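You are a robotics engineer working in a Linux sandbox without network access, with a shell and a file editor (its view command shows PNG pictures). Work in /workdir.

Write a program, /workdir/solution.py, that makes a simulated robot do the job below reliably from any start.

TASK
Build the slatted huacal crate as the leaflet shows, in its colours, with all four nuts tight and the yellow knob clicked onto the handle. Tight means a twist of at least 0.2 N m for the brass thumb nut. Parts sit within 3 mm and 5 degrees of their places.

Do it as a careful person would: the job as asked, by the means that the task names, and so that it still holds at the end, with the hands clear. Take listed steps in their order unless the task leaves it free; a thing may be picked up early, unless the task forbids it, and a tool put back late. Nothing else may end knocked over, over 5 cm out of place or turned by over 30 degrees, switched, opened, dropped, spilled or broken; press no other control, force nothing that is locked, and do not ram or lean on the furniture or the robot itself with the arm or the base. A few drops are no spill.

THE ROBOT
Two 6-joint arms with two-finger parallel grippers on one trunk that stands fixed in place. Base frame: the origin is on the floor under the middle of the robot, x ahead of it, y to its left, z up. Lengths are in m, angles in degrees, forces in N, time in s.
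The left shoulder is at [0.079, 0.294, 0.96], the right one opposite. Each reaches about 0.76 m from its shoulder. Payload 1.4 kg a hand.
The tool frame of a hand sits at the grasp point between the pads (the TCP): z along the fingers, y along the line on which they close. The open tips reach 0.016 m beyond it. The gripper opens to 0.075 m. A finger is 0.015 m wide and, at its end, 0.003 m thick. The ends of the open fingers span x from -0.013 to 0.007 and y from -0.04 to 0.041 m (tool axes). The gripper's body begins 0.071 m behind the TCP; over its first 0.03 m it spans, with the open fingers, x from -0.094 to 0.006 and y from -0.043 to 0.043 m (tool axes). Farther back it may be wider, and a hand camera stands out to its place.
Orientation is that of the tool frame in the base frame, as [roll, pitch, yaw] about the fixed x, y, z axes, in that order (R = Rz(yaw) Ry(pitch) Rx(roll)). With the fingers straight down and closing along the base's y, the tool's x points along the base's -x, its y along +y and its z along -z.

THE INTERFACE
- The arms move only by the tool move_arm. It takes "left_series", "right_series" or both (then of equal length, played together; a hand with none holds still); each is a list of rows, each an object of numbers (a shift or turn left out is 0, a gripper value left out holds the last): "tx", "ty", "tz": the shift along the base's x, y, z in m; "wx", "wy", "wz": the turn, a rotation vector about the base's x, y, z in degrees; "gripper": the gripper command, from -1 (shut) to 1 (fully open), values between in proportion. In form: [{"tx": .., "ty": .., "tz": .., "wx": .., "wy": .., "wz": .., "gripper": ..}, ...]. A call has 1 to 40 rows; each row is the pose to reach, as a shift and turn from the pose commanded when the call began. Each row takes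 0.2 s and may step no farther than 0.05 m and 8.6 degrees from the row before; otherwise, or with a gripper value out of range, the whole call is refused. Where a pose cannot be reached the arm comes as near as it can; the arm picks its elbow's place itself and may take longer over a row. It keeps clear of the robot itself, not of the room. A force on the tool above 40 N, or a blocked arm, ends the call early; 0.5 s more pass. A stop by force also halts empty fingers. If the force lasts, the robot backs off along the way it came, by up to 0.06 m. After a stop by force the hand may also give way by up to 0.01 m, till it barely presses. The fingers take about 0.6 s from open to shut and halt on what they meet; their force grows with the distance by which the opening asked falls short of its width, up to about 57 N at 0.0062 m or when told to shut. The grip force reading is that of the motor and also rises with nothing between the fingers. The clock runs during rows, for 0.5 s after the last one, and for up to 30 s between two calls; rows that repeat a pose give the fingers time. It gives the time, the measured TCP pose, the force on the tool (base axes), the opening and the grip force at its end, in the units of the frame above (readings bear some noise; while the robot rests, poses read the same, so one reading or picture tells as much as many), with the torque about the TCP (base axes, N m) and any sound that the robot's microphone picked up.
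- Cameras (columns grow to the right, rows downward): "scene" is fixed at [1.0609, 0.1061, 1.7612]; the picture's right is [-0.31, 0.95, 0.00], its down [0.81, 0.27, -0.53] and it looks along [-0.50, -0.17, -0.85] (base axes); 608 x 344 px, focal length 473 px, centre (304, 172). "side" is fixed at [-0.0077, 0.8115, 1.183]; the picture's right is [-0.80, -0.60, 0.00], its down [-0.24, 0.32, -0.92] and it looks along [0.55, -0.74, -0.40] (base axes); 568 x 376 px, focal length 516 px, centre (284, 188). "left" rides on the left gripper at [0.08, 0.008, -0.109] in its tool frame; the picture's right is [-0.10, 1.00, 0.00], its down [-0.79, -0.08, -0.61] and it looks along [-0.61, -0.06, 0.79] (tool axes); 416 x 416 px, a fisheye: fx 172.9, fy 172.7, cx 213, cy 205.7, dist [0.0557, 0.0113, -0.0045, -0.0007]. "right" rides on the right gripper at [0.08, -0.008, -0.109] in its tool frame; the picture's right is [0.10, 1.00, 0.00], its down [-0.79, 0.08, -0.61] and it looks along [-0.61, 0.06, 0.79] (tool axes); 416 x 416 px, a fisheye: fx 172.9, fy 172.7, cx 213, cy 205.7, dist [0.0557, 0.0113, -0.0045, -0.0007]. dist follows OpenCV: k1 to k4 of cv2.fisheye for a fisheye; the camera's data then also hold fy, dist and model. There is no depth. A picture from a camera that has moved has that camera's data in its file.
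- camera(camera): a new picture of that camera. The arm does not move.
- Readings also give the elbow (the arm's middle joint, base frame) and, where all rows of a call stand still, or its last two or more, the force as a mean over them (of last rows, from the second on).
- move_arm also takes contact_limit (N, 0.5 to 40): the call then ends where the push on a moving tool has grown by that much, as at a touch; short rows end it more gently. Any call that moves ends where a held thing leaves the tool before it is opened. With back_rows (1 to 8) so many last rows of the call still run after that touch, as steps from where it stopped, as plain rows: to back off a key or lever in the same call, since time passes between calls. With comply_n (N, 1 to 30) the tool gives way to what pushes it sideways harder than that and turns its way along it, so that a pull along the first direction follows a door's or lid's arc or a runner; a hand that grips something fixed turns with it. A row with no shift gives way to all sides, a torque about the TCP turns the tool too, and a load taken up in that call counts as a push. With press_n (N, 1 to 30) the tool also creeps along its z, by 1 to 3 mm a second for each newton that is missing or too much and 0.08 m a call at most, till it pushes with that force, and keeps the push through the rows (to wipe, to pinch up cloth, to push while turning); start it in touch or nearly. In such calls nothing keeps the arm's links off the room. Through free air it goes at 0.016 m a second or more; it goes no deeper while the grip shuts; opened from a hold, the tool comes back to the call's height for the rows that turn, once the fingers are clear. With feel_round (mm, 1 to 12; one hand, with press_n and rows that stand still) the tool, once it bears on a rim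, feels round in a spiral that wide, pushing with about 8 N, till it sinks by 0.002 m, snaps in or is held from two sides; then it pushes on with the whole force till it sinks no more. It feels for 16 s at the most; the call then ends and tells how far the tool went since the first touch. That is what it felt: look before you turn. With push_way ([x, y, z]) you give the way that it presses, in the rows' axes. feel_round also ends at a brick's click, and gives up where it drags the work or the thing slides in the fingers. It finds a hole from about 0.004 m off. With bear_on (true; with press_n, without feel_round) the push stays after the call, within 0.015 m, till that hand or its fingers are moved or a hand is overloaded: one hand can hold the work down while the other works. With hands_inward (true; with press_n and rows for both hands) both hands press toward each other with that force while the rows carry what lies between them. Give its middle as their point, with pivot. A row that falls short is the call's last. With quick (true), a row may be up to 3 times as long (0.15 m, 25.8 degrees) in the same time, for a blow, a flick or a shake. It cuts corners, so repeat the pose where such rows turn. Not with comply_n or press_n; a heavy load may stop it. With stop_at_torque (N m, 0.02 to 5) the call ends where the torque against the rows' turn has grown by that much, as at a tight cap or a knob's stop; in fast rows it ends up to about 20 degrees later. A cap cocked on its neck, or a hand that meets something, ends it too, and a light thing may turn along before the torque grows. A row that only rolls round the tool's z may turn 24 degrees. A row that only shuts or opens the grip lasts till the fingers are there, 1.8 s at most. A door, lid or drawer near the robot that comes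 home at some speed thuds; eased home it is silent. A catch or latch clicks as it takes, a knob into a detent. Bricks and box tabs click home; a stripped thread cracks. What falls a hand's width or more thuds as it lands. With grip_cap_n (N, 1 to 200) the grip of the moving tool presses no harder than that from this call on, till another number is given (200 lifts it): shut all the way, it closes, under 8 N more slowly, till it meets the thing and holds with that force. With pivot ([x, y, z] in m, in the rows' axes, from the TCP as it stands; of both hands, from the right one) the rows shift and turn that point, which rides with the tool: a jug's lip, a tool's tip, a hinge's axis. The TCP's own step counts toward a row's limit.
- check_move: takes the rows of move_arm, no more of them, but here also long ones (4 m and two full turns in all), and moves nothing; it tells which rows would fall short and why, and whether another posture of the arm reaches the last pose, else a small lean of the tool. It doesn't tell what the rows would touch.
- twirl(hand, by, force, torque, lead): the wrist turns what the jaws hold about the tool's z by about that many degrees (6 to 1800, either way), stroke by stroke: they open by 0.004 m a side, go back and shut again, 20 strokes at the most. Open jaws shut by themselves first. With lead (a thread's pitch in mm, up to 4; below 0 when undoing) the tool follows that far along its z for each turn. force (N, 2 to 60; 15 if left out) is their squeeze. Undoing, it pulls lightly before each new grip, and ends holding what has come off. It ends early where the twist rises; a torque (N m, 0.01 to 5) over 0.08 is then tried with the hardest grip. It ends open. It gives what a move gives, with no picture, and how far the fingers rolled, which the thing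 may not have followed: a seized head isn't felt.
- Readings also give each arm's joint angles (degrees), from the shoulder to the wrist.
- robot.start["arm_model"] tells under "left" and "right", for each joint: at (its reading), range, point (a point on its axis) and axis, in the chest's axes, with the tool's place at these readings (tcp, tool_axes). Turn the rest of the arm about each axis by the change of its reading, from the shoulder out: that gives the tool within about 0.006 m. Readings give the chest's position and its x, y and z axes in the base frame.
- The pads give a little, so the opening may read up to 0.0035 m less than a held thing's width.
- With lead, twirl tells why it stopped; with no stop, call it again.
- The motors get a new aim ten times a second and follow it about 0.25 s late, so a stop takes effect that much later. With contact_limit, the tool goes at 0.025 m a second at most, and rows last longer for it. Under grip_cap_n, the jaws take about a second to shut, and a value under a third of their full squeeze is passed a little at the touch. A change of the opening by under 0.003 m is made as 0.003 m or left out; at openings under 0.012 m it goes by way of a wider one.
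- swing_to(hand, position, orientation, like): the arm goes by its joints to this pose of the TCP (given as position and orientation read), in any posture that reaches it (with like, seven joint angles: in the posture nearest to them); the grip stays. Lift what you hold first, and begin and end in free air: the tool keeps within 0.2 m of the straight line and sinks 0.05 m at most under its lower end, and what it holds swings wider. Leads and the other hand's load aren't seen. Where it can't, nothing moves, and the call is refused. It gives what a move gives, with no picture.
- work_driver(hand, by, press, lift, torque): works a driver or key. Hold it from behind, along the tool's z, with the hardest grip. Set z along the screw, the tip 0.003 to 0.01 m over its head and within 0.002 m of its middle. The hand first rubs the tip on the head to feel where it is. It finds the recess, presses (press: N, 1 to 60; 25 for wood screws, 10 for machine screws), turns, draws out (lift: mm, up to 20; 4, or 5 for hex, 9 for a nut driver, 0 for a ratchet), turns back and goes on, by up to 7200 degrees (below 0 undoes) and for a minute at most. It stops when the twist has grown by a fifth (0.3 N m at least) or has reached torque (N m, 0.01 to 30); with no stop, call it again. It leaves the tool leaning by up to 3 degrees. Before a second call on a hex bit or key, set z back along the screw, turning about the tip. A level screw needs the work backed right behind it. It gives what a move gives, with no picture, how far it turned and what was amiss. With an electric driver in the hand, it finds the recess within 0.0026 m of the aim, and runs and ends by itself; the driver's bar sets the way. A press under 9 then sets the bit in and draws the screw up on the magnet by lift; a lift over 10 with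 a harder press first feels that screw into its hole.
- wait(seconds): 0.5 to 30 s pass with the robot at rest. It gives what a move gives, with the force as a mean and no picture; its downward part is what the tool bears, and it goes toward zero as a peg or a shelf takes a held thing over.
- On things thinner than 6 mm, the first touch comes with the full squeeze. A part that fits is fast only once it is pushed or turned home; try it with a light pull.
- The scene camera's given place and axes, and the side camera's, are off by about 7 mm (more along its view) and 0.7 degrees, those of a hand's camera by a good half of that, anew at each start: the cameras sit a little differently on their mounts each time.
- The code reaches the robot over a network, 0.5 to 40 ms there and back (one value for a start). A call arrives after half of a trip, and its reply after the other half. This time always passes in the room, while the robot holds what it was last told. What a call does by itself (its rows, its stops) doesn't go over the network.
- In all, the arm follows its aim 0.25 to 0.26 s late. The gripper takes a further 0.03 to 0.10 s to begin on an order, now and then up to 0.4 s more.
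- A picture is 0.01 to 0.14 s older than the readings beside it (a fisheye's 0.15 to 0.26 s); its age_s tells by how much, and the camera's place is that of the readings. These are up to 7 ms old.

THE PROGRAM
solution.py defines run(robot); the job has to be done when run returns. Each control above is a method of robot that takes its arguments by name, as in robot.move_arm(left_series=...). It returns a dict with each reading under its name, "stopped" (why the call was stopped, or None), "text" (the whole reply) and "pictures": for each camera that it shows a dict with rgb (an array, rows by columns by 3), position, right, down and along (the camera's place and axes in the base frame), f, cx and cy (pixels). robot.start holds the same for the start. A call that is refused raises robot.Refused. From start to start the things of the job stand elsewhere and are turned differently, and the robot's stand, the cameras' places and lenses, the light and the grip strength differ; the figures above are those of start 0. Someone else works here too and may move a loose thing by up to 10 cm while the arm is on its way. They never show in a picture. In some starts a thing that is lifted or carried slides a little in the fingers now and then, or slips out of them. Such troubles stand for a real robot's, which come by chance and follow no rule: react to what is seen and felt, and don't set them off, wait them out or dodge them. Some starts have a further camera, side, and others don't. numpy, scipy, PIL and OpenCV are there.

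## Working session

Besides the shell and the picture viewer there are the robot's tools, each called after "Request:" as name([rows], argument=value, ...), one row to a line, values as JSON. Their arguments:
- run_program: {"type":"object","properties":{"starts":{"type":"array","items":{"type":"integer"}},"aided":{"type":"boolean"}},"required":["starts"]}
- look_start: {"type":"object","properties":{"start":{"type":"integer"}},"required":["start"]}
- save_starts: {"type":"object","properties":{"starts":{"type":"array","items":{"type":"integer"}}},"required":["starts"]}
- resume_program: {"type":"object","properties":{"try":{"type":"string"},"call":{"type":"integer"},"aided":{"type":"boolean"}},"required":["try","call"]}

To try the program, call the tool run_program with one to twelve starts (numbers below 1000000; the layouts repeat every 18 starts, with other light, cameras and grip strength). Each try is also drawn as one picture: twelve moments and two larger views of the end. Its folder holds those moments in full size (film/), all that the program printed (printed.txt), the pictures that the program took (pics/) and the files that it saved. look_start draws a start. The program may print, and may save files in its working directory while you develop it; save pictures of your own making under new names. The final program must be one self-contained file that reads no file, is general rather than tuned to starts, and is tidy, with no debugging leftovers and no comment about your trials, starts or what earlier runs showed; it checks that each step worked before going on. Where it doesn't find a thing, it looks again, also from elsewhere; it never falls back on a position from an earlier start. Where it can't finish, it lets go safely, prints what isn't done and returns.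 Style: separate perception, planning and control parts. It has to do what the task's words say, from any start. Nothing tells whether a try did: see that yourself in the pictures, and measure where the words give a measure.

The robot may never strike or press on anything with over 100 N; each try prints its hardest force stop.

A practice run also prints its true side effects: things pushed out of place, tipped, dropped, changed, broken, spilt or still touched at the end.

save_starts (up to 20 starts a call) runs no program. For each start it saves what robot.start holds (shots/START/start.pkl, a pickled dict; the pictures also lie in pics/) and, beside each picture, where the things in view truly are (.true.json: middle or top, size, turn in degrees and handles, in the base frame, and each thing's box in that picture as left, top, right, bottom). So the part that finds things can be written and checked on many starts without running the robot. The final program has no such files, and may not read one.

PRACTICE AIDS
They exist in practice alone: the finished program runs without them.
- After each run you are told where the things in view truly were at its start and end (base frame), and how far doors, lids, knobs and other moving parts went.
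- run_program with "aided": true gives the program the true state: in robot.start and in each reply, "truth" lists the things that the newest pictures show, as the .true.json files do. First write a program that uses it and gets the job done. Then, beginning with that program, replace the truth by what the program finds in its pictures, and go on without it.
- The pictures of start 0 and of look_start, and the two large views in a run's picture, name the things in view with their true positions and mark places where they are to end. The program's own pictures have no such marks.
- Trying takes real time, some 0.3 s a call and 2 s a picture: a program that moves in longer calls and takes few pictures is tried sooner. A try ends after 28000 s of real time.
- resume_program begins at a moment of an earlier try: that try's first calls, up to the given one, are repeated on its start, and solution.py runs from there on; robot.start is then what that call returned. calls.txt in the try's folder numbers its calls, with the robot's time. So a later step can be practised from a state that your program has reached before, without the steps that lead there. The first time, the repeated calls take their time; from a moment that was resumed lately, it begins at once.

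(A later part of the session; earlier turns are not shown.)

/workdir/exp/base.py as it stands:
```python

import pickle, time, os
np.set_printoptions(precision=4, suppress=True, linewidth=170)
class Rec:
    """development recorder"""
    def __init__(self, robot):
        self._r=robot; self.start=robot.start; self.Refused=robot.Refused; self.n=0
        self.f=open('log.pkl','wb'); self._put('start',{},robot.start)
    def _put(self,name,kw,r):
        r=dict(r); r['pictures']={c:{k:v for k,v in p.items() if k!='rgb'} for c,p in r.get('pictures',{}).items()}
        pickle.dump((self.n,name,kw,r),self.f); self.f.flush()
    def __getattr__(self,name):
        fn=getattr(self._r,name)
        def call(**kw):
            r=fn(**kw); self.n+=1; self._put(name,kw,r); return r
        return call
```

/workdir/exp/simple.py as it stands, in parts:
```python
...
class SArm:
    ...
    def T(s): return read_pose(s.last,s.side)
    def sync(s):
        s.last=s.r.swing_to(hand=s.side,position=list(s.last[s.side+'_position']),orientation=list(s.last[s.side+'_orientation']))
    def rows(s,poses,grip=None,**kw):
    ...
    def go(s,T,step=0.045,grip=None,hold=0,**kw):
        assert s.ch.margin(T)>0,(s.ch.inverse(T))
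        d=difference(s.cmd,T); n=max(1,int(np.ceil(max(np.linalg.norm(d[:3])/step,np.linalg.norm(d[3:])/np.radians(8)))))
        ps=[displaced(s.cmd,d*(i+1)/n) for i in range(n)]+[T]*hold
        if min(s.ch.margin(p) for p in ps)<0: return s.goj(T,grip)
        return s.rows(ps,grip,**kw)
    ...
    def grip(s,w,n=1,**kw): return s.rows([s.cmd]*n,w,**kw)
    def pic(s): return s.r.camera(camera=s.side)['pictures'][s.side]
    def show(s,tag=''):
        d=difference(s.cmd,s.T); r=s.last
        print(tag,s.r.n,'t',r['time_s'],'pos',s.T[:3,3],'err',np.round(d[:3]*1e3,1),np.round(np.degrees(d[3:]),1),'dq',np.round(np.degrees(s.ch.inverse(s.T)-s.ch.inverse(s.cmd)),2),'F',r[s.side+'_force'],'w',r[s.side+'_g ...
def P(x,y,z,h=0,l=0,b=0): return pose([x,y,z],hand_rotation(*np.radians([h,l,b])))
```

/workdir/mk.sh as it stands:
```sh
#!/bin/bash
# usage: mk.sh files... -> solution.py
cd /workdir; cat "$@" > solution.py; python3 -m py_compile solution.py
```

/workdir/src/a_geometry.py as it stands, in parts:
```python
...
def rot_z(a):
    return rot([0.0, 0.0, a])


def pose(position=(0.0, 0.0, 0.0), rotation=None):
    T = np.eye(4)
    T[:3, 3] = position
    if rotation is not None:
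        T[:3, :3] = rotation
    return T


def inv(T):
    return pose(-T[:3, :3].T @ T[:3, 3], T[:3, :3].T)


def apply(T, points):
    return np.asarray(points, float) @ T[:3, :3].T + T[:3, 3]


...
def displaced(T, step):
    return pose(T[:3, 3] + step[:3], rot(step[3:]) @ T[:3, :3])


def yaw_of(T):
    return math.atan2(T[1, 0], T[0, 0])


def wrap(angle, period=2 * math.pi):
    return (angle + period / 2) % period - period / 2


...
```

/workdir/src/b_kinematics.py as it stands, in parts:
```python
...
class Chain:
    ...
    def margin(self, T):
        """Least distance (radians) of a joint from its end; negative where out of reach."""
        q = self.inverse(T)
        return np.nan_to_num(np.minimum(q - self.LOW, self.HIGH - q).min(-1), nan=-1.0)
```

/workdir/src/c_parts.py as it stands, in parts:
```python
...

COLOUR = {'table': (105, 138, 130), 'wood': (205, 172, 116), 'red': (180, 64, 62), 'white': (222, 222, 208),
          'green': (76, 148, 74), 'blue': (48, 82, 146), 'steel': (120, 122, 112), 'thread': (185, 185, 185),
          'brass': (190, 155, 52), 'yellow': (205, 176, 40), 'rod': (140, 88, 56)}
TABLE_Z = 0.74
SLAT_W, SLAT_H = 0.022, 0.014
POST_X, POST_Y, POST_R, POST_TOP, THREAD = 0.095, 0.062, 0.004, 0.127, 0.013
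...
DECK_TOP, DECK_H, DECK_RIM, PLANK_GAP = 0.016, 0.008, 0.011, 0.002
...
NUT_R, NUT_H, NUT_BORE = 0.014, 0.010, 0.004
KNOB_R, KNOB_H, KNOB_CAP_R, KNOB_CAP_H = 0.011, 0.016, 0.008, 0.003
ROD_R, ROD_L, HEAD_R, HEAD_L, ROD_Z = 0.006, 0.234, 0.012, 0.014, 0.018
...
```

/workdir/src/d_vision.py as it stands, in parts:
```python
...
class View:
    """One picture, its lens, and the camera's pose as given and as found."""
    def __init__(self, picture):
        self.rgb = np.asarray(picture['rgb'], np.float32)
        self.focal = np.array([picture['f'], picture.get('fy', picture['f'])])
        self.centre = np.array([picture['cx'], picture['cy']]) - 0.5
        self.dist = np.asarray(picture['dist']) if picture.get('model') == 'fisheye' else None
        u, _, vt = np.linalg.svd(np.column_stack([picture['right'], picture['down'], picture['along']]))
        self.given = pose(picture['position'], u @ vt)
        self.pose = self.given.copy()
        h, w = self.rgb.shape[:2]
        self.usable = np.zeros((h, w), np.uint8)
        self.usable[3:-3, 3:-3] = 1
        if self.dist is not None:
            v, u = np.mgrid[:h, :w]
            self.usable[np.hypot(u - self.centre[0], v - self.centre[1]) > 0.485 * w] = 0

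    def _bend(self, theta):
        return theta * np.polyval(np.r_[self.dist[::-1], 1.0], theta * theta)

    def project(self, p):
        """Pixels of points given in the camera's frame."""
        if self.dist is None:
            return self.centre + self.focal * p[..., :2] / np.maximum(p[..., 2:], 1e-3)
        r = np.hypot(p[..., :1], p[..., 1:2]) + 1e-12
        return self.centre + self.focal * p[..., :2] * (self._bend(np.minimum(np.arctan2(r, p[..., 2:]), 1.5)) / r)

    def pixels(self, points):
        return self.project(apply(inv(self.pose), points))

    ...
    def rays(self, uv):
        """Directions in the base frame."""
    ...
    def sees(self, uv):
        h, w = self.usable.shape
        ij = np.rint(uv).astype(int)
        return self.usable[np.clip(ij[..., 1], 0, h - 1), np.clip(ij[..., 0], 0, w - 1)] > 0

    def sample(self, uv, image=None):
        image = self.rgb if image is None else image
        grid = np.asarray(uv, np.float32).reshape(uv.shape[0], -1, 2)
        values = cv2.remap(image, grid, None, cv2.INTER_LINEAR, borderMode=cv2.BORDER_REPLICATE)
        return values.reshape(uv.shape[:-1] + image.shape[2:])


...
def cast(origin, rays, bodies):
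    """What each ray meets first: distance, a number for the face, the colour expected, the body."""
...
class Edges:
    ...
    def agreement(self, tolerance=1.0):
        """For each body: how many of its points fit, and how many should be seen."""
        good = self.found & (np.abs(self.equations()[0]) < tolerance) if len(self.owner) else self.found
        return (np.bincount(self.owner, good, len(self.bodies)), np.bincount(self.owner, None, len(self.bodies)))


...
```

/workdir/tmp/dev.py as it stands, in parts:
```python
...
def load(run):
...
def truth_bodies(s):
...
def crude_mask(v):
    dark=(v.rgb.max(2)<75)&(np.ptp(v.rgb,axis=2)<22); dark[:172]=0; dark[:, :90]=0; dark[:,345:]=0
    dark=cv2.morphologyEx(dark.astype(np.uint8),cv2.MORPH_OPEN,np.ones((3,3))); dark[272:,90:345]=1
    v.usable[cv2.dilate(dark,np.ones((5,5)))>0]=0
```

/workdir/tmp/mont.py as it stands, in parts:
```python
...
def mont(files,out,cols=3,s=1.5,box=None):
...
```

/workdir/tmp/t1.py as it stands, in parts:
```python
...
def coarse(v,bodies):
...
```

View /workdir/tmp/a.png

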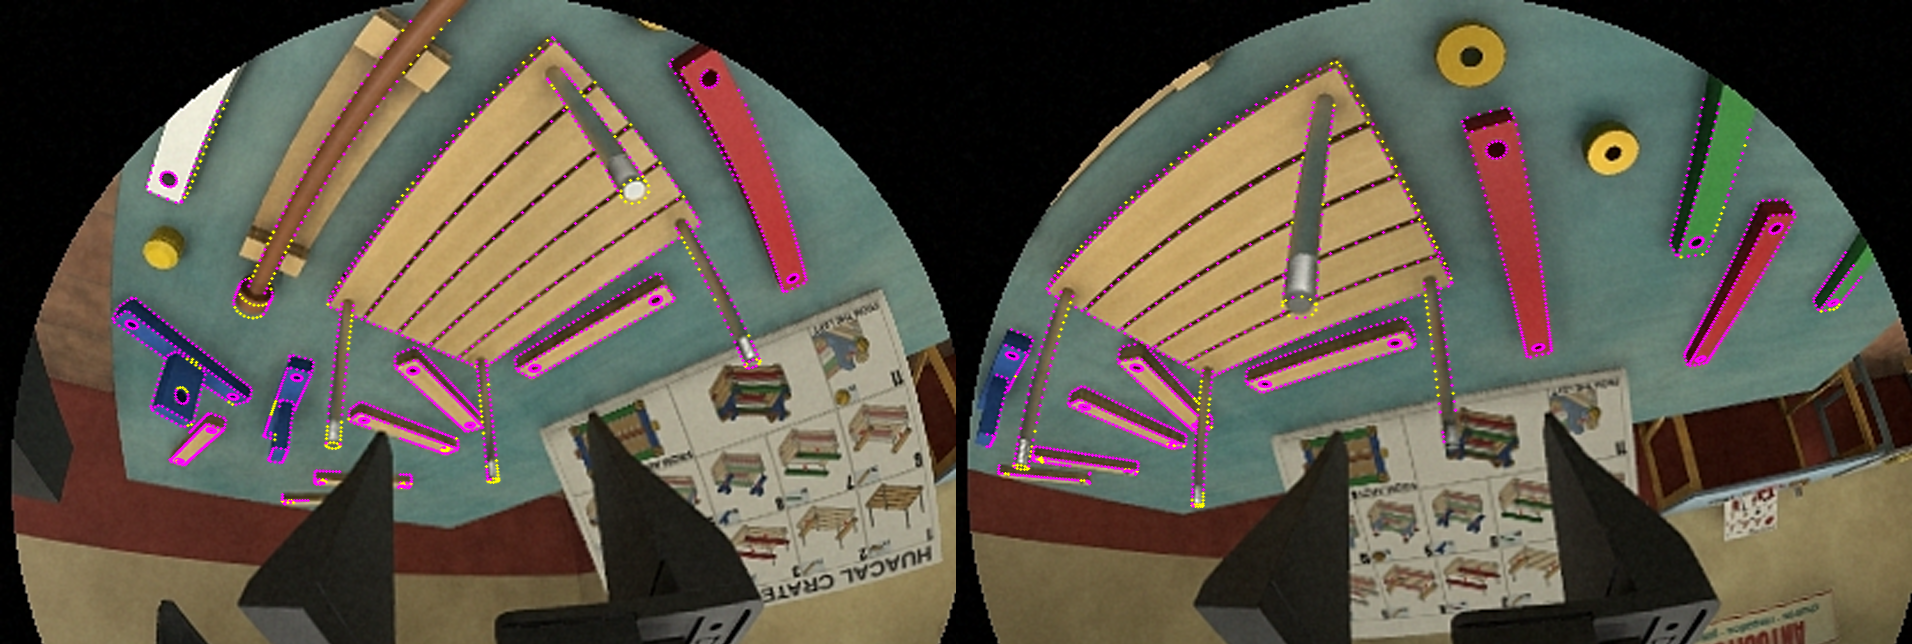

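```bash
cd /workdir; python3 - <<'E'
s=open('exp/base.py').read()
s=s.replace("""{c:{k:v for k,v in p.items() if k!='rgb'} for c,p in r.get('pictures',{}).items()}""","""{c:dict({k:v for k,v in p.items() if k!='rgb'},png=cv2.imencode('.png',p['rgb'])[1]) for c,p in r.get('pictures',{}).items()}""")
s+='''
_logf=open('dev.txt','w')
def log(*a): print(*a,file=_logf); _logf.flush()
'''
open('exp/base.py','w').write(s)
s=open('exp/simple.py').read().replace("print(","log(")
open('exp/simple.py','w').write(s)
E
cat > exp/e2.py <<'E'
def run(robot):
    R=Rec(robot); L=SArm(R,'left'); Q=SArm(R,'right')
    th=robot.start['truth']
    get=lambda n:[t for t in th if n in t['name']]
    c=get('floor')[0]['centre']; rod=get('rod')[0]['centre']
    for A,sg in ((L,1),(Q,-1)):
        A.sync(); home=A.cmd
        def view(T):
            if A.ch.margin(T)>0.05: A.go(T,hold=2); A.show(); A.pic(); return True
        view(P(.42,sg*.3,.97,0,20))
        for w in (.05,.022,0.): A.grip(w,2); A.pic()
        view(P(.42,sg*.45,.95,sg*30,25)); view(P(.45,sg*.3,.87,0,25)); view(P(.38,sg*.3,.86,-sg*60,10)); view(P(.35,sg*.3,.86,sg*70,10))
        view(P(.40,sg*.2,.92,-sg*30,25))
        if sg<0:
            for b in get('blue'):
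                for h in (0,70): view(P(b['centre'][0]+.03,b['centre'][1],.86,h,25))
            view(P(.40,sg*.2,.92,-sg*30,25))
        view(P(rod[0]+.02,rod[1],.90,-sg*30,20)); view(P(c[0],c[1]+sg*.12,.91,-sg*70,20)); view(P(c[0]-.02,c[1],.91,-sg*30,35))
        base=P(c[0]-.05,c[1]+sg*.04,.92,-sg*45,20)
        if view(base):
            for ax in range(6):
                for k in (1,2,3,2,1,0) if ax in(0,1,2,5) else ():
                    d=np.zeros(6); d[ax]=k*(.002 if ax<3 else .012); A.rows([displaced(base,d)]*2); A.show(f'step{ax} {k}'); A.pic()
        A.go(P(.3,sg*.35,1.0,0,10))
    # push the floor sideways by a post with shut fingers, and the rest
    R.camera(camera='scene')
    f=get('floor')[0]; F=pose([*c[:2],.74],rot_z(np.radians(f['yaw'])))
    posts=apply(F,[(x,y,.1) for x in(.095,-.095) for y in(.062,-.062)]); p=min(posts,key=lambda p:np.linalg.norm(p[:2]-[.06,.3]))
    h=np.degrees(np.arctan2(p[1]-.3,p[0]-.06))
    L.grip(.06); L.go(P(p[0],p[1],.93,h,25)); L.pic(); L.go(P(p[0],p[1],.85,h,25),step=.02); L.pic(); L.grip(0,2); L.show('post'); L.pic()
    for k in range(1,5): L.go(P(p[0]+.02*k,p[1]+.0*k,.85,h,25+2*k),step=.01); L.show('drag'); L.pic()
    L.grip(.06); L.go(P(p[0],p[1],.96,h,25)); R.camera(camera='scene')
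E
./mk.sh src/a_geometry.py src/b_kinematics.py exp/base.py exp/simple.py exp/e2.py
```

```text
(no output)
```

Request:
run_program(starts=[19,10,3], aided=true)

```text
start 19: the program ran to its end; ended at 130 s after 181 calls; force stops 0; side effects: none; picture: runs/005_start19/film.png
truly, at the start (base frame, m): huacal floor middle [0.43, -0.036, 0.803], turned -88.0 degrees; short slat middle [0.547, -0.049, 0.747], turned 89.0 degrees; short slat middle [0.527, -0.292, 0.747], turned -6.0 degrees; red slat middle [0.596, 0.294, 0.747], turned -1.0 degrees; red slat middle [0.511, 0.118, 0.747], turned -179.0 degrees; short slat middle [0.515, -0.205, 0.747], turned -24.0 degrees; short slat middle [0.558, -0.47, 0.747], turned 23.0 degrees; white slat middle [0.241, -0.002, 0.747], turned 87.0 degrees; white slat middle [0.346, 0.318, 0.747], turned 7.0 degrees; short slat middle [0.303, -0.457, 0.747], turned -104.0 degrees; short slat middle [0.542, -0.593, 0.747], turned 32.0 degrees; green slat middle [0.515, 0.412, 0.747], turned 4.0 degrees; green slat middle [0.413, 0.236, 0.747], turned -1.0 degrees; blue handle end middle [0.276, -0.273, 0.773], turned 146.0 degrees; blue handle end middle [0.381, -0.306, 0.773], turned -83.0 degrees; wooden handle rod middle [0.309, -0.051, 0.758], turned -180.0 degrees
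truly, at the end (base frame, m): huacal floor middle [0.483, -0.041, 0.803], turned -97.0 degrees; short slat middle [0.566, -0.052, 0.747], turned 83.0 degrees; short slat middle [0.527, -0.292, 0.747], turned -6.0 degrees; red slat middle [0.596, 0.294, 0.747], turned -1.0 degrees; red slat middle [0.511, 0.118, 0.747], turned -179.0 degrees; short slat middle [0.515, -0.205, 0.747], turned -24.0 degrees; short slat middle [0.558, -0.47, 0.747], turned 23.0 degrees; white slat middle [0.241, -0.002, 0.747], turned 87.0 degrees; white slat middle [0.346, 0.318, 0.747], turned 7.0 degrees; short slat middle [0.303, -0.457, 0.747], turned -104.0 degrees; short slat middle [0.542, -0.593, 0.747], turned 32.0 degrees; green slat middle [0.515, 0.412, 0.747], turned 4.0 degrees; green slat middle [0.413, 0.236, 0.747], turned -1.0 degrees; blue handle end middle [0.276, -0.273, 0.773], turned 146.0 degrees; blue handle end middle [0.381, -0.306, 0.773], turned -83.0 degrees; wooden handle rod middle [0.309, -0.051, 0.758], turned 180.0 degrees

start 10: the program ran to its end; ended at 135 s after 181 calls; force stops 0; side effects: none; picture: runs/005_start10/film.png
truly, at the start (base frame, m): huacal floor middle [0.485, 0.043, 0.803], turned -172.0 degrees; short slat middle [0.537, -0.123, 0.747], turned -4.0 degrees; short slat middle [0.544, -0.169, 0.747], turned 2.0 degrees; red slat middle [0.268, 0.395, 0.747], turned -96.0 degrees; red slat middle [0.487, 0.208, 0.747], turned -7.0 degrees; short slat middle [0.522, -0.22, 0.747], turned 4.0 degrees; short slat middle [0.548, -0.297, 0.747], turned 173.0 degrees; white slat middle [0.426, 0.266, 0.747], turned -3.0 degrees; white slat middle [0.473, 0.409, 0.747], turned -8.0 degrees; short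 slat middle [0.301, -0.437, 0.747], turned 16.0 degrees; short slat middle [0.663, -0.381, 0.747], turned -3.0 degrees; green slat middle [0.477, 0.579, 0.747], turned 127.0 degrees; green slat middle [0.426, 0.328, 0.747], turned -7.0 degrees; blue handle end middle [0.342, -0.188, 0.773], turned 131.0 degrees; blue handle end middle [0.305, -0.319, 0.773], turned 148.0 degrees; wooden handle rod middle [0.311, 0.098, 0.758], turned -177.0 degrees
truly, at the end (base frame, m): huacal floor middle [0.554, 0.048, 0.803], turned -169.0 degrees; short slat middle [0.537, -0.123, 0.747], turned -4.0 degrees; short slat middle [0.544, -0.169, 0.747], turned 2.0 degrees; red slat middle [0.268, 0.395, 0.747], turned -96.0 degrees; red slat middle [0.487, 0.208, 0.747], turned -7.0 degrees; short slat middle [0.522, -0.22, 0.747], turned 4.0 degrees; short slat middle [0.548, -0.297, 0.747], turned 173.0 degrees; white slat middle [0.426, 0.266, 0.747], turned -3.0 degrees; white slat middle [0.473, 0.409, 0.747], turned -8.0 degrees; short slat middle [0.301, -0.437, 0.747], turned 16.0 degrees; short slat middle [0.663, -0.381, 0.747], turned -3.0 degrees; green slat middle [0.477, 0.579, 0.747], turned 127.0 degrees; green slat middle [0.426, 0.328, 0.747], turned -7.0 degrees; blue handle end middle [0.342, -0.188, 0.773], turned 131.0 degrees; blue handle end middle [0.305, -0.319, 0.773], turned 148.0 degrees; wooden handle rod middle [0.311, 0.098, 0.758], turned -177.0 degrees

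start 3: the program ran to its end; ended at 128 s after 179 calls; force stops 0; side effects: none; picture: runs/005_start3/film.png
truly, at the start (base frame, m): huacal floor middle [0.47, 0.098, 0.803], turned -93.0 degrees; short slat middle [0.606, 0.126, 0.747], turned -80.0 degrees; short slat middle [0.563, -0.045, 0.747], turned 177.0 degrees; red slat middle [0.536, 0.447, 0.747], turned -15.0 degrees; red slat middle [0.619, 0.3, 0.747], turned 7.0 degrees; short slat middle [0.501, -0.11, 0.747], turned 166.0 degrees; short slat middle [0.524, -0.175, 0.747], turned -7.0 degrees; white slat middle [0.246, 0.254, 0.747], turned 82.0 degrees; white slat middle [0.565, 0.625, 0.747], turned -13.0 degrees; short slat middle [0.479, -0.226, 0.747], turned 0.0 degrees; short slat middle [0.503, -0.387, 0.747], turned -123.0 degrees; green slat middle [0.478, 0.537, 0.747], turned 1.0 degrees; green slat middle [0.472, 0.373, 0.747], turned 0.0 degrees; blue handle end middle [0.351, -0.366, 0.773], turned 31.0 degrees; blue handle end middle [0.311, -0.095, 0.773], turned -94.0 degrees; wooden handle rod middle [0.325, 0.178, 0.758], turned 174.0 degrees
truly, at the end (base frame, m): huacal floor middle [0.522, 0.094, 0.803], turned -101.0 degrees; short slat middle [0.621, 0.125, 0.747], turned -94.0 degrees; short slat middle [0.563, -0.045, 0.747], turned 177.0 degrees; red slat middle [0.536, 0.447, 0.747], turned -15.0 degrees; red slat middle [0.619, 0.3, 0.747], turned 7.0 degrees; short slat middle [0.501, -0.11, 0.747], turned 166.0 degrees; short slat middle [0.524, -0.175, 0.747], turned -7.0 degrees; white slat middle [0.246, 0.254, 0.747], turned 82.0 degrees; white slat middle [0.565, 0.625, 0.747], turned -13.0 degrees; short slat middle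 [0.479, -0.226, 0.747], turned 0.0 degrees; short slat middle [0.503, -0.387, 0.747], turned -123.0 degrees; green slat middle [0.478, 0.537, 0.747], turned 1.0 degrees; green slat middle [0.472, 0.373, 0.747], turned 0.0 degrees; blue handle end middle [0.351, -0.366, 0.773], turned 31.0 degrees; blue handle end middle [0.311, -0.095, 0.773], turned -94.0 degrees; wooden handle rod middle [0.325, 0.178, 0.758], turned 174.0 degrees
```

```bash
cd /workdir
grep -E "post|drag" runs/005_start10/dev.txt | cut -c1-200; grep step runs/005_start10/dev.txt | head -24 | cut -d' ' -f1,2,9- | cut -c1-130
cat > tmp/t2.py <<'E'
exec(open('/workdir/tmp/t1.py').read().split("if __name__")[0])
import collections
stats=collections.defaultdict(list); tabs=[]
for s in range(18):
    d=pickle.load(open(f'/workdir/shots/{s}/start.pkl','rb')); B=truth_bodies(s)
    for b in B: b.doubt=np.array([.0004,.0004,0,0,0,.006])
    for cam in ('left','right','scene'):
        v=View(d['pictures'][cam])
        if cam!='scene': crude_mask(v)
        coarse(v,B); E=fit(v,B,np.array([.02]*3+[.1]*3),(8,6,4,3,2,1.5)); g,a=E.agreement()
        P=np.array([[x,y,.74] for x in np.arange(.36,.66,.01) for y in np.arange(-.5,.5,.01)]); uv=v.pixels(P)
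        dep,face,col,own=cast(v.pose[:3,3],v.rays(uv),B); c=v.sample(uv[(own<0)&v.sees(uv)]); c=c[c[:,1]>1.1*c[:,0]]; tab=np.median(c,0); tabs.append(tab)
        stats['table']+=list(c[::20]/tab)
        for b,gg,aa in zip(B,g,a):
            if aa>30 and gg>.7*aa:
                if b.kind=='rod': p=[[x,0,.024] for x in(-.05,0,.05)]
                elif b.kind=='floor': p=[[x,y,.016] for x in(-.05,0,.05) for y in (0,.03)]
                else: p=[[x,0,.014] for x in(-.04,-.03,.03,.04)]
                uv=v.pixels(apply(b.pose,p)); uv=uv[v.sees(uv)]
                if len(uv): stats[b.kind]+=list(v.sample(uv)/tab)
tabs=np.array(tabs); print('table',tabs.mean(0),tabs.min(0),tabs.max(0), np.log(tabs[:,0]/tabs[:,1]).std(), np.log(tabs[:,2]/tabs[:,1]).std())
for k,c in stats.items():
    c=np.array(c)*[105,138,130]; f=np.log(np.c_[(c[:,0]+8)/(c[:,1]+8),(c[:,2]+8)/(c[:,1]+8),c.mean(1)])
    print(k,len(c),np.median(c,0).round(),np.percentile(f,[3,50,97],axis=0).T.round(2).tolist())
E
python3 tmp/t2.py
```

```text
post 169 t 127.7 pos [0.3826 0.0916 0.8517] err [0.3 0.4 1.7] [-0.1 -0.1 -0.2] dq [ 0.1  -0.25 -0.07  0.22  0.11  0.23] F [-1.3, 0.1, 1.8] w 0.0074
drag 171 t 128.9 pos [0.3946 0.0932 0.8515] err [-7.7  2.   1.5] [ 0.9  1.2 -0.3] dq [-0.39 -0.63  0.04  2.08 -0.15 -0.01] F [-3.3, 0.1, 1.5] w 0.0074
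drag 173 t 129.9 pos [0.4121 0.0956 0.8515] err [-10.2   4.4   1.5] [ 1.2  1.8 -0.3] dq [-0.22 -0.86  0.12  2.94 -0.09  0.1 ] F [-2.1, 0.0, -0.5] w 0.0074
drag 175 t 131.2 pos [0.4315 0.0941 0.8509] err [-10.8   2.9   0.9] [ 1.2  1.6 -0.3] dq [-0.5  -0.95  0.44  2.49 -0.41 -0.04] F [-2.7, -0.2, 2.3] w 0.0074
drag 177 t 132.4 pos [0.4502 0.0936 0.8509] err [-12.1   2.4   0.9] [ 1.3  1.9 -0.3] dq [-0.58 -1.    0.37  2.91 -0.42 -0.06] F [-3.3, -0.3, 1.8] w 0.0074
step0 1 0.9216] err [-0.6  0.3  1.6] [ 0.1 -0.3  0.1] dq [-0.1  -0.46  0.36 -0.18 -0.27 -0.12] F [0.5, 0.6, -0.5] w 0.0
step0 2 0.0827 0.9219] err [ 0.  -0.3  1.9] [ 0.1 -0.4  0.1] dq [-0.17 -0.31  0.07 -0.07 -0.39 -0.18] F [-1.1, 0.7, -0.4] w 0.0
step0 3 0.9222] err [-0.4 -1.2  2.2] [ 0.1 -0.5  0.1] dq [-0.29 -0.39  0.15 -0.18 -0.41 -0.31] F [-0.4, 0.7, 0.3] w 0.0
step0 2  0.9213] err [ 0.6 -1.   1.3] [ 0.1 -0.3  0.1] dq [-0.18  0.03 -0.31  0.1  -0.32 -0.19] F [0.9, -0.9, 0.3] w 0.0
step0 1 0.9183] err [ 0.4 -0.4 -1.7] [0.4 0.1 0.1] dq [-0.14  0.49 -0.4   0.24 -0.34 -0.1 ] F [1.2, 0.3, 0.2] w 0.0
step0 0 0.9173] err [-0.1  1.1 -2.7] [0.5 0.4 0. ] dq [ 0.02  0.46 -0.16  0.26 -0.24  0.07] F [1.6, -0.5, 0.0] w 0.0
step1 1 0.9176] err [-0.8  0.6 -2.4] [0.6 0.4 0.1] dq [-0.1   0.45 -0.23  0.41 -0.34 -0.13] F [0.0, 0.2, 0.6] w 0.0
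step1 2 0.9182] err [-0.3  0.6 -1.8] [0.5 0.4 0.1] dq [-0.06  0.44 -0.34  0.44 -0.3  -0.1 ] F [0.8, -1.2, 0.5] w 0.0
step1 3 0.9169] err [-0.4 -0.3 -3.1] [0.6 0.4 0.1] dq [-0.18  0.65 -0.36  0.34 -0.37 -0.21] F [-0.1, -0.2, 0.3] w 0.0
step1 2 0.9169] err [-0.9  0.9 -3.1] [0.6 0.4 0.1] dq [-0.07  0.42 -0.02  0.24 -0.33 -0.1 ] F [-0.7, 0.5, 0.0] w 0.0
step1 1 0.9183] err [-0.4  1.3 -1.7] [0.5 0.2 0.1] dq [-0.    0.23 -0.03  0.23 -0.32  0.04] F [0.1, 0.3, -0.3] w 0.0
step1 0 0.9198] err [ 0.5  1.4 -0.2] [ 0.3  0.  -0. ] dq [ 0.11  0.09 -0.11  0.19 -0.18  0.21] F [1.0, 0.3, 0.2] w 0.0
step2 1 0.0838 0.9219] err [ 1.   0.8 -0.1] [ 0.2 -0.2  0. ] dq [ 0.05  0.04 -0.04 -0.07 -0.24  0.14] F [0.4, 0.2, -0.1] w 0.0
step2 2 0.9232] err [ 1.6  0.6 -0.8] [ 0.2 -0.2  0. ] dq [ 0.07  0.21 -0.12 -0.15 -0.23  0.15] F [-0.5, 1.3, -0.2] w 0.0
step2 3 0.0835 0.9247] err [ 1.   0.5 -1.3] [ 0.1 -0.1 -0. ] dq [ 0.05  0.13  0.1  -0.27 -0.14  0.14] F [-1.0, 0.2, -0.6] w 0.0
step2 2 0.0834 0.9246] err [1.  0.4 0.6] [ 0.1 -0.1 -0. ] dq [ 0.04  0.1  -0.28  0.14 -0.15  0.13] F [-0.5, 0.2, -0.1] w 0.0
step2 1 0.9231] err [0.6 0.7 1.1] [ 0.2 -0.1 -0. ] dq [ 0.04  0.06 -0.35  0.35 -0.17  0.14] F [-0.2, 0.4, 0.9] w 0.0
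step2 0 0.0834 0.9226] err [1.  0.4 2.6] [ 0.2 -0.2  0. ] dq [ 0.    0.01 -0.6   0.53 -0.26  0.09] F [0.2, 0.8, 0.7] w 0.0
step5 1 0.9203] err [0.5 0.5 0.3] [ 0.1 -0.1 -0.3] dq [ 0.03  0.   -0.07  0.05 -0.06  0.39] F [0.8, 0.3, 0.6] w 0.0
step5 2 0.9197] err [-0.6  0.1 -0.3] [ 0.   0.1 -0.1] dq [ 0.   -0.01  0.06  0.07  0.1   0.08] F [0.1, -0.2, 0.7] w 0.0
step5 3 0.9202] err [0.2 0.7 0.2] [-0.2  0.2 -0.1] dq [ 0.21  0.02 -0.09  0.14  0.35  0.17] F [1.0, -1.6, 0.6] w 0.0
step5 2 0.9197] err [-0.2  0.5 -0.3] [-0.1  0.2  0.2] dq [ 0.11  0.04 -0.01  0.11  0.13 -0.1 ] F [-1.9, 0.9, 0.0] w 0.0
step5 1 0.9199] err [-0.1  0.5 -0.1] [0.1 0.1 0.3] dq [ 0.03  0.01 -0.    0.07 -0.12 -0.26] F [0.0, -0.5, 0.4] w 0.0
step5 0 0.9199] err [ 0.1  0.5 -0.1] [ 0.2 -0.1  0.3] dq [-0.03  0.    0.01  0.01 -0.29 -0.21] F [0.2, -0.5, -0.5] w 0.0
table [ 99.848 126.527 115.873] [62.449 78.188 70.406] [149.292 186.125 164.231] 0.03813626 0.031662934
table 4247 [105. 138. 130.] [[-0.35, -0.25, -0.15], [-0.12, -0.05, -0.02], [4.54, 4.82, 4.97]]
short 1009 [210. 186. 128.] [[0.06, 0.12, 0.15], [-0.42, -0.36, -0.27], [5.02, 5.16, 5.27]]
red 363 [198.  73.  71.] [[0.45, 0.95, 1.15], [-0.08, -0.03, 0.0], [4.61, 4.72, 4.85]]
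white 336 [246. 254. 242.] [[-0.09, -0.03, 0.0], [-0.06, -0.04, 0.0], [5.34, 5.51, 5.61]]
green 274 [ 88. 170.  92.] [[-0.73, -0.64, -0.46], [-0.7, -0.59, -0.32], [4.62, 4.75, 4.86]]
blue 346 [ 55.  92. 154.] [[-0.56, -0.45, -0.36], [0.4, 0.49, 0.55], [4.2, 4.61, 4.81]]
rod 132 [144. 103.  69.] [[0.15, 0.31, 0.39], [-0.44, -0.36, -0.2], [4.56, 4.65, 4.83]]
floor 125 [220. 192. 130.] [[0.09, 0.13, 0.18], [-0.43, -0.38, -0.32], [5.14, 5.2, 5.29]]
```

```bash
cd /workdir; python3 - <<'E'
s=open('src/c_parts.py').read()
a=s.index("COLOUR = {"); b=s.index("TABLE_Z")
s=s[:a]+"""COLOUR = {'table': (105, 138, 130), 'wood': (213, 188, 129), 'red': (198, 73, 71), 'white': (246, 254, 242),
          'green': (88, 170, 92), 'blue': (55, 92, 154), 'steel': (120, 125, 115), 'thread': (190, 195, 195),
          'brass': (195, 165, 55), 'yellow': (210, 190, 45), 'rod': (144, 103, 69)}

"""+s[b:]
open('src/c_parts.py','w').write(s)
s=open('src/d_vision.py').read()
s=s.replace("""> 0.485 * w] = 0
""","""> 0.485 * w] = 0
        self._balance()

    def _balance(self):
        \"\"\"Take out brightness and colour cast: the table top gets its nominal colour.\"\"\"
        x, y = np.mgrid[0.25:0.8:0.01, -0.65:0.65:0.01].reshape(2, -1)
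        uv = self.pixels(np.column_stack([x, y, np.full(len(x), TABLE_Z)]))
        colours = self.sample(uv)[self.sees(uv)]
        r, g, b = colours.T
        colours = colours[(g > 1.1 * r) & (b > 0.78 * g) & (b < 1.08 * g) & (g > 45)]
        if len(colours) > 30:
            self.rgb = self.rgb * (COLOUR['table'] / np.median(colours, 0)).astype(np.float32)
""")
open('src/d_vision.py','w').write(s)
E
cat > src/e_detect.py <<'E'

# --------------------------------------------------------------------------------------
# Perception: finding parts by their colours
# --------------------------------------------------------------------------------------

# Mean and spread of log(R/G), log(B/G) and log(brightness) in a balanced picture.
TINT = {'table': ((-0.25, -0.05, 4.75), (0.07, 0.05, 0.3)), 'wood': ((0.12, -0.37, 5.15), (0.06, 0.08, 0.17)),
        'red': ((0.9, -0.03, 4.72), (0.24, 0.1, 0.22)), 'white': ((-0.04, -0.04, 5.48), (0.06, 0.06, 0.16)),
        'green': ((-0.62, -0.56, 4.75), (0.13, 0.15, 0.22)), 'blue': ((-0.45, 0.46, 4.3), (0.12, 0.14, 0.45)),
        'rod': ((0.33, -0.38, 4.5), (0.09, 0.1, 0.28)), 'yellow': ((0.14, -0.95, 4.7), (0.1, 0.25, 0.45))}
TINTS = list(TINT)


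def tint_shares(rgb):
    """How far each colour belongs to each tint (last axis), or to none of them."""
    c = np.log(np.maximum(rgb, 0) + 8)
    features = np.stack([c[..., 0] - c[..., 1], c[..., 2] - c[..., 1], np.log(rgb.mean(-1) + 1)], -1)
    like = np.stack([np.exp(-0.5 * (((features - np.float32(m)) / np.float32(s)) ** 2).sum(-1))
                     for m, s in TINT.values()], -1)
    return like / (like.sum(-1, keepdims=True) + 0.004)


def tint_image(view):
    if not hasattr(view, 'tints'):
        view.tints = tint_shares(view.rgb)
    return view.tints


def stencil(kind):
    """Points on a lying part that should show its tint, and points around it that should not."""
    def grid(xs, ys):
        return [(x, y) for x in xs for y in ys]

    def ring(radius):
        return [(radius * math.cos(a), radius * math.sin(a)) for a in np.arange(10) * math.pi / 5]

    if kind == 'floor':
        x, y = POST_X + DECK_RIM, POST_Y + DECK_RIM
        inside = grid(np.linspace(0.008 - x, x - 0.008, 8), np.linspace(0.008 - y, y - 0.008, 5))
        outside = grid(np.linspace(-x, x, 8), (y + 0.01, -y - 0.01)) + grid((x + 0.01, -x - 0.01), np.linspace(-y, y, 6))
        return 'wood', DECK_TOP, inside, outside, math.pi
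    if kind in ('nut', 'knob'):
        radius = NUT_R if kind == 'nut' else KNOB_R
        return 'yellow', NUT_H if kind == 'nut' else KNOB_H, ring(radius - 0.005), ring(radius + 0.009), 0.01
    if kind == 'rod':
        end = ROD_L / 2 - 0.007
        inside = grid(np.linspace(-end, end, 14), (0,)) + grid((-end,), (0.008, -0.008))
        outside = grid(np.linspace(0.03 - end, end - 0.04, 6), (0.015, -0.015)) + grid((end, end - 0.01), (0.01, -0.01))
        return 'rod', ROD_Z + 0.002, inside, outside + grid((end + 0.018, -end - 0.022), (0, 0)), 2 * math.pi
    half = POST_Y if kind in ('short', 'blue') else POST_X
    inside = grid(np.linspace(0.01 - half, half - 0.01, 10), (0.004, -0.004)) + grid((half + 0.007, -half - 0.007), (0.005, -0.005))
    sides = (half, half - 0.015, 0.015 - half, -half) if kind == 'blue' else np.linspace(-half, half, 6)
    outside = grid(sides, (0.02, -0.02)) + grid((half + 0.023, -half - 0.023), (0.005, 0, -0.005))
    return 'wood' if kind == 'short' else kind, SLAT_H, inside, outside, math.pi


def sightings(view, kind, reach=0.55, least=0.55):
    """Rough poses, best first, at which the picture looks like a part of this kind on the table."""
    tint, height, inside, outside, period = stencil(kind)
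    cell = 0.003
    xs, ys = np.arange(0.05, 0.98, cell), np.arange(-0.92, 0.92, cell)
    if view.dist is not None:
        xs, ys = (a[np.abs(a - c) < reach + 0.1] for a, c in zip((xs, ys), view.pose[:2, 3]))
    x, y = np.meshgrid(xs, ys, indexing='ij')
    uv = view.pixels(np.stack([x, y, np.full(x.shape, TABLE_Z + height)], -1))
    seen = view.sees(uv).astype(np.float32)
    share = view.sample(uv, np.ascontiguousarray(tint_image(view)[..., TINTS.index(tint)])) * seen
    centres = np.argwhere(cv2.blur(share, (5, 5)) > (0.3 if kind == 'rod' else 0.45))
    centres = centres[(centres % 2 == 0).all(1)] if kind == 'floor' else centres
    if not len(centres):
        return []
    yaws = np.arange(0, period, math.radians(4))
    scores = []
    for yaw in yaws:
        means = []
        for points in (inside, outside):
            ij = centres[:, None] + np.rint(np.array(points) @ rot_z(yaw)[:2, :2].T / cell).astype(int)
            i, j = np.clip(ij[..., 0], 0, len(xs) - 1), np.clip(ij[..., 1], 0, len(ys) - 1)
            means.append((share[i, j].mean(1), seen[i, j].mean(1)))
        scores.append(means[0][0] - 1.3 * means[1][0] - 0.6 * (1 - means[1][1]))
    scores = np.array(scores)
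    best, found = scores.max(0), []
    for k in np.argsort(-best):
        if best[k] < least or len(found) >= 12:
            break
        T = pose((xs[centres[k, 0]], ys[centres[k, 1]], TABLE_Z), rot_z(yaws[scores[:, k].argmax()]))
        room = (0.1, 0.1) if kind == 'floor' else (0.02, 0.02) if kind in ('nut', 'knob') else (0.1, 0.02)
        if not any((np.abs(apply(inv(other), T[:3, 3])[:2]) < room).all() for other in found):
            found.append(T)
    return found

E
cat > tmp/t3.py <<'E'
exec(open('/workdir/tmp/dev.py').read())
ims=[]
for s in [0,4,6,12,14,15]:
    d=pickle.load(open(f'/workdir/shots/{s}/start.pkl','rb')); B=truth_bodies(s)
    for cam in ('left','right','scene'):
        v=View(d['pictures'][cam])
        if cam!='scene': crude_mask(v)
        t=time.time(); o=[]; im=np.clip(v.rgb,0,255).astype(np.uint8)[...,::-1].copy()
        for k in ['floor','short','red','white','green','blue','rod','nut']:
            for T in sightings(v,k):
                c=[b for b in B if b.kind==k]
                if c:
                    b=min(c,key=lambda b:np.linalg.norm(b.position-T[:3,3])); o.append('%s %.0f/%.0f'%(k[:3],1e3*np.linalg.norm(b.position-T[:3,3]),np.degrees(wrap(yaw_of(T)-yaw_of(b.pose),np.pi*(2 if k=='rod' else 1)))))
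                else: o.append('nut')
        print(s,cam,'%.2f'%(time.time()-t),', '.join(o))
        if s in(4,12):
            sh=tint_image(v); cols=np.array([COLOUR[k][::-1] for k in TINTS]); ims.append((sh@cols).astype(np.uint8))
mont(ims,'/workdir/tmp/a.png',3,1)
E
python3 tmp/t3.py
```

```text
0 left 1.93 sho 40/-6, sho 59/-6, sho 31/0, sho 80/-4, sho 74/-4, red 41/0, red 32/2, whi 38/1, gre 34/0, blu 24/4, rod 23/2, nut, nut, nut, nut, nut, nut
0 right 1.93 sho 21/0, sho 220/62, sho 28/-6, red 28/0, whi 35/1, blu 4/0, blu 25/24, rod 18/-2, rod 115/6, nut, nut, nut, nut
0 scene 3.97 flo 20/2, sho 24/-2, sho 22/1, sho 21/-4, sho 23/0, sho 27/-2, sho 26/-2, sho 265/-14, sho 136/-14, sho 213/82, red 20/0, red 21/-2, whi 21/1, whi 22/1, whi 526/-51, whi 507/89, gre 23/0, gre 22/1, blu 30/-1, blu 32/0, blu 22/27, blu 27/-28, rod 24/-2, nut, nut, nut, nut, nut
4 left 1.40 sho 51/-2, sho 77/7, sho 75/1, red 9/3, whi 9/7, gre 7/4, gre 29/5, blu 26/4, rod 47/-173, nut, nut, nut, nut, nut, nut
4 right 1.63 sho 24/-1, sho 58/-3, sho 26/1, sho 23/1, whi 44/-1, blu 18/1, blu 17/0, blu 38/36, rod 21/3, nut, nut, nut, nut
4 scene 5.05 flo 5/-3, sho 9/1, sho 7/2, sho 9/-2, sho 10/1, sho 12/1, sho 8/-1, sho 192/86, sho 119/86, red 7/1, red 7/-1, whi 7/-1, whi 10/-1, whi 472/11, gre 6/0, gre 8/1, blu 5/1, blu 8/0, blu 28/-23, blu 26/24, rod 10/-1, nut, nut, nut, nut, nut
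6 left 1.85 sho 54/-6, sho 45/-12, sho 226/-34, sho 42/6, red 44/0, whi 30/-1, gre 27/0, blu 104/24, blu 91/-33, blu 63/3, blu 109/-65, rod 27/-1, nut, nut, nut, nut
6 right 2.05 flo 72/0, sho 13/-6, sho 24/-5, sho 28/2, sho 276/54, sho 218/22, blu 31/-4, blu 70/-25, blu 55/-32, rod 62/-5, nut, nut, nut
6 scene 2.61 flo 35/0, sho 59/0, sho 59/-1, sho 49/-1, sho 49/-2, sho 150/-34, sho 33/3, sho 54/-2, sho 287/-34, red 26/1, red 33/0, whi 30/-1, whi 24/-1, whi 418/-41, whi 414/-1, gre 28/-1, gre 28/0, blu 53/-4, blu 16/20, rod 34/-1, rod 196/-177, rod 746/95, nut, nut, nut, nut, nut
12 left 2.10 sho 15/0, sho 23/1, sho 27/-1, sho 22/0, sho 25/0, sho 117/68, red 14/-2, whi 17/0, gre 15/-2, gre 17/-1, blu 46/30, blu 72/58, rod 17/-2, nut, nut, nut, nut, nut
12 right 1.13 flo 12/2, sho 10/0, sho 6/0, sho 4/1, sho 12/0, sho 17/-1, red 14/2, rod 6/2, rod 166/2, nut, nut, nut, nut
12 scene 1.96 flo 13/2, sho 15/-1, sho 15/0, sho 12/4, sho 17/-4, sho 149/-16, sho 98/20, red 16/-2, red 16/-2, whi 13/0, whi 14/1, whi 509/-52, gre 14/-1, gre 13/2, rod 55/-2, nut, nut, nut, nut, nut, nut, nut
14 left 1.56 sho 308/18, sho 317/18, red 33/4, whi 22/0, gre 79/-2, rod 24/-179, rod 133/165, nut, nut, nut, nut, nut
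14 right 1.06 sho 50/-1, sho 61/0, sho 346/22, sho 42/-2, red 64/0, blu 86/-34, rod 26/-179, rod 129/-7, nut, nut
14 scene 3.93 flo 20/4, sho 14/-1, sho 17/2, sho 17/3, sho 18/-1, sho 15/0, sho 13/0, sho 326/22, sho 262/11, sho 143/11, sho 295/22, red 24/0, red 28/0, whi 29/-1, whi 25/0, whi 354/76, gre 28/0, gre 27/-2, blu 11/-5, blu 24/10, blu 54/27, rod 24/1, nut, nut, nut, nut, nut, nut
15 left 1.13 sho 38/3, sho 61/-1, sho 64/7, sho 265/-39, red 13/3, red 33/2, whi 15/2, gre 24/4, blu 36/-38, blu 97/58, blu 26/-2, blu 3/-86, blu 52/-22, rod 21/3, nut, nut, nut, nut, nut, nut, nut
15 right 1.11 flo 22/-2, sho 14/-1, sho 17/-1, sho 14/-3, sho 15/-2, sho 32/-1, red 30/-1, whi 40/-2, blu 10/-1, blu 20/-21, rod 12/-1, nut, nut
15 scene 2.13 sho 33/1, sho 32/-1, sho 37/-1, sho 31/1, sho 34/-2, sho 25/3, sho 137/-27, red 32/2, red 25/3, whi 28/-1, whi 30/2, whi 901/-66, whi 496/-18, gre 25/0, gre 27/1, blu 31/-1, blu 33/2, blu 4/-33, nut, nut, nut, nut, nut, nut
```

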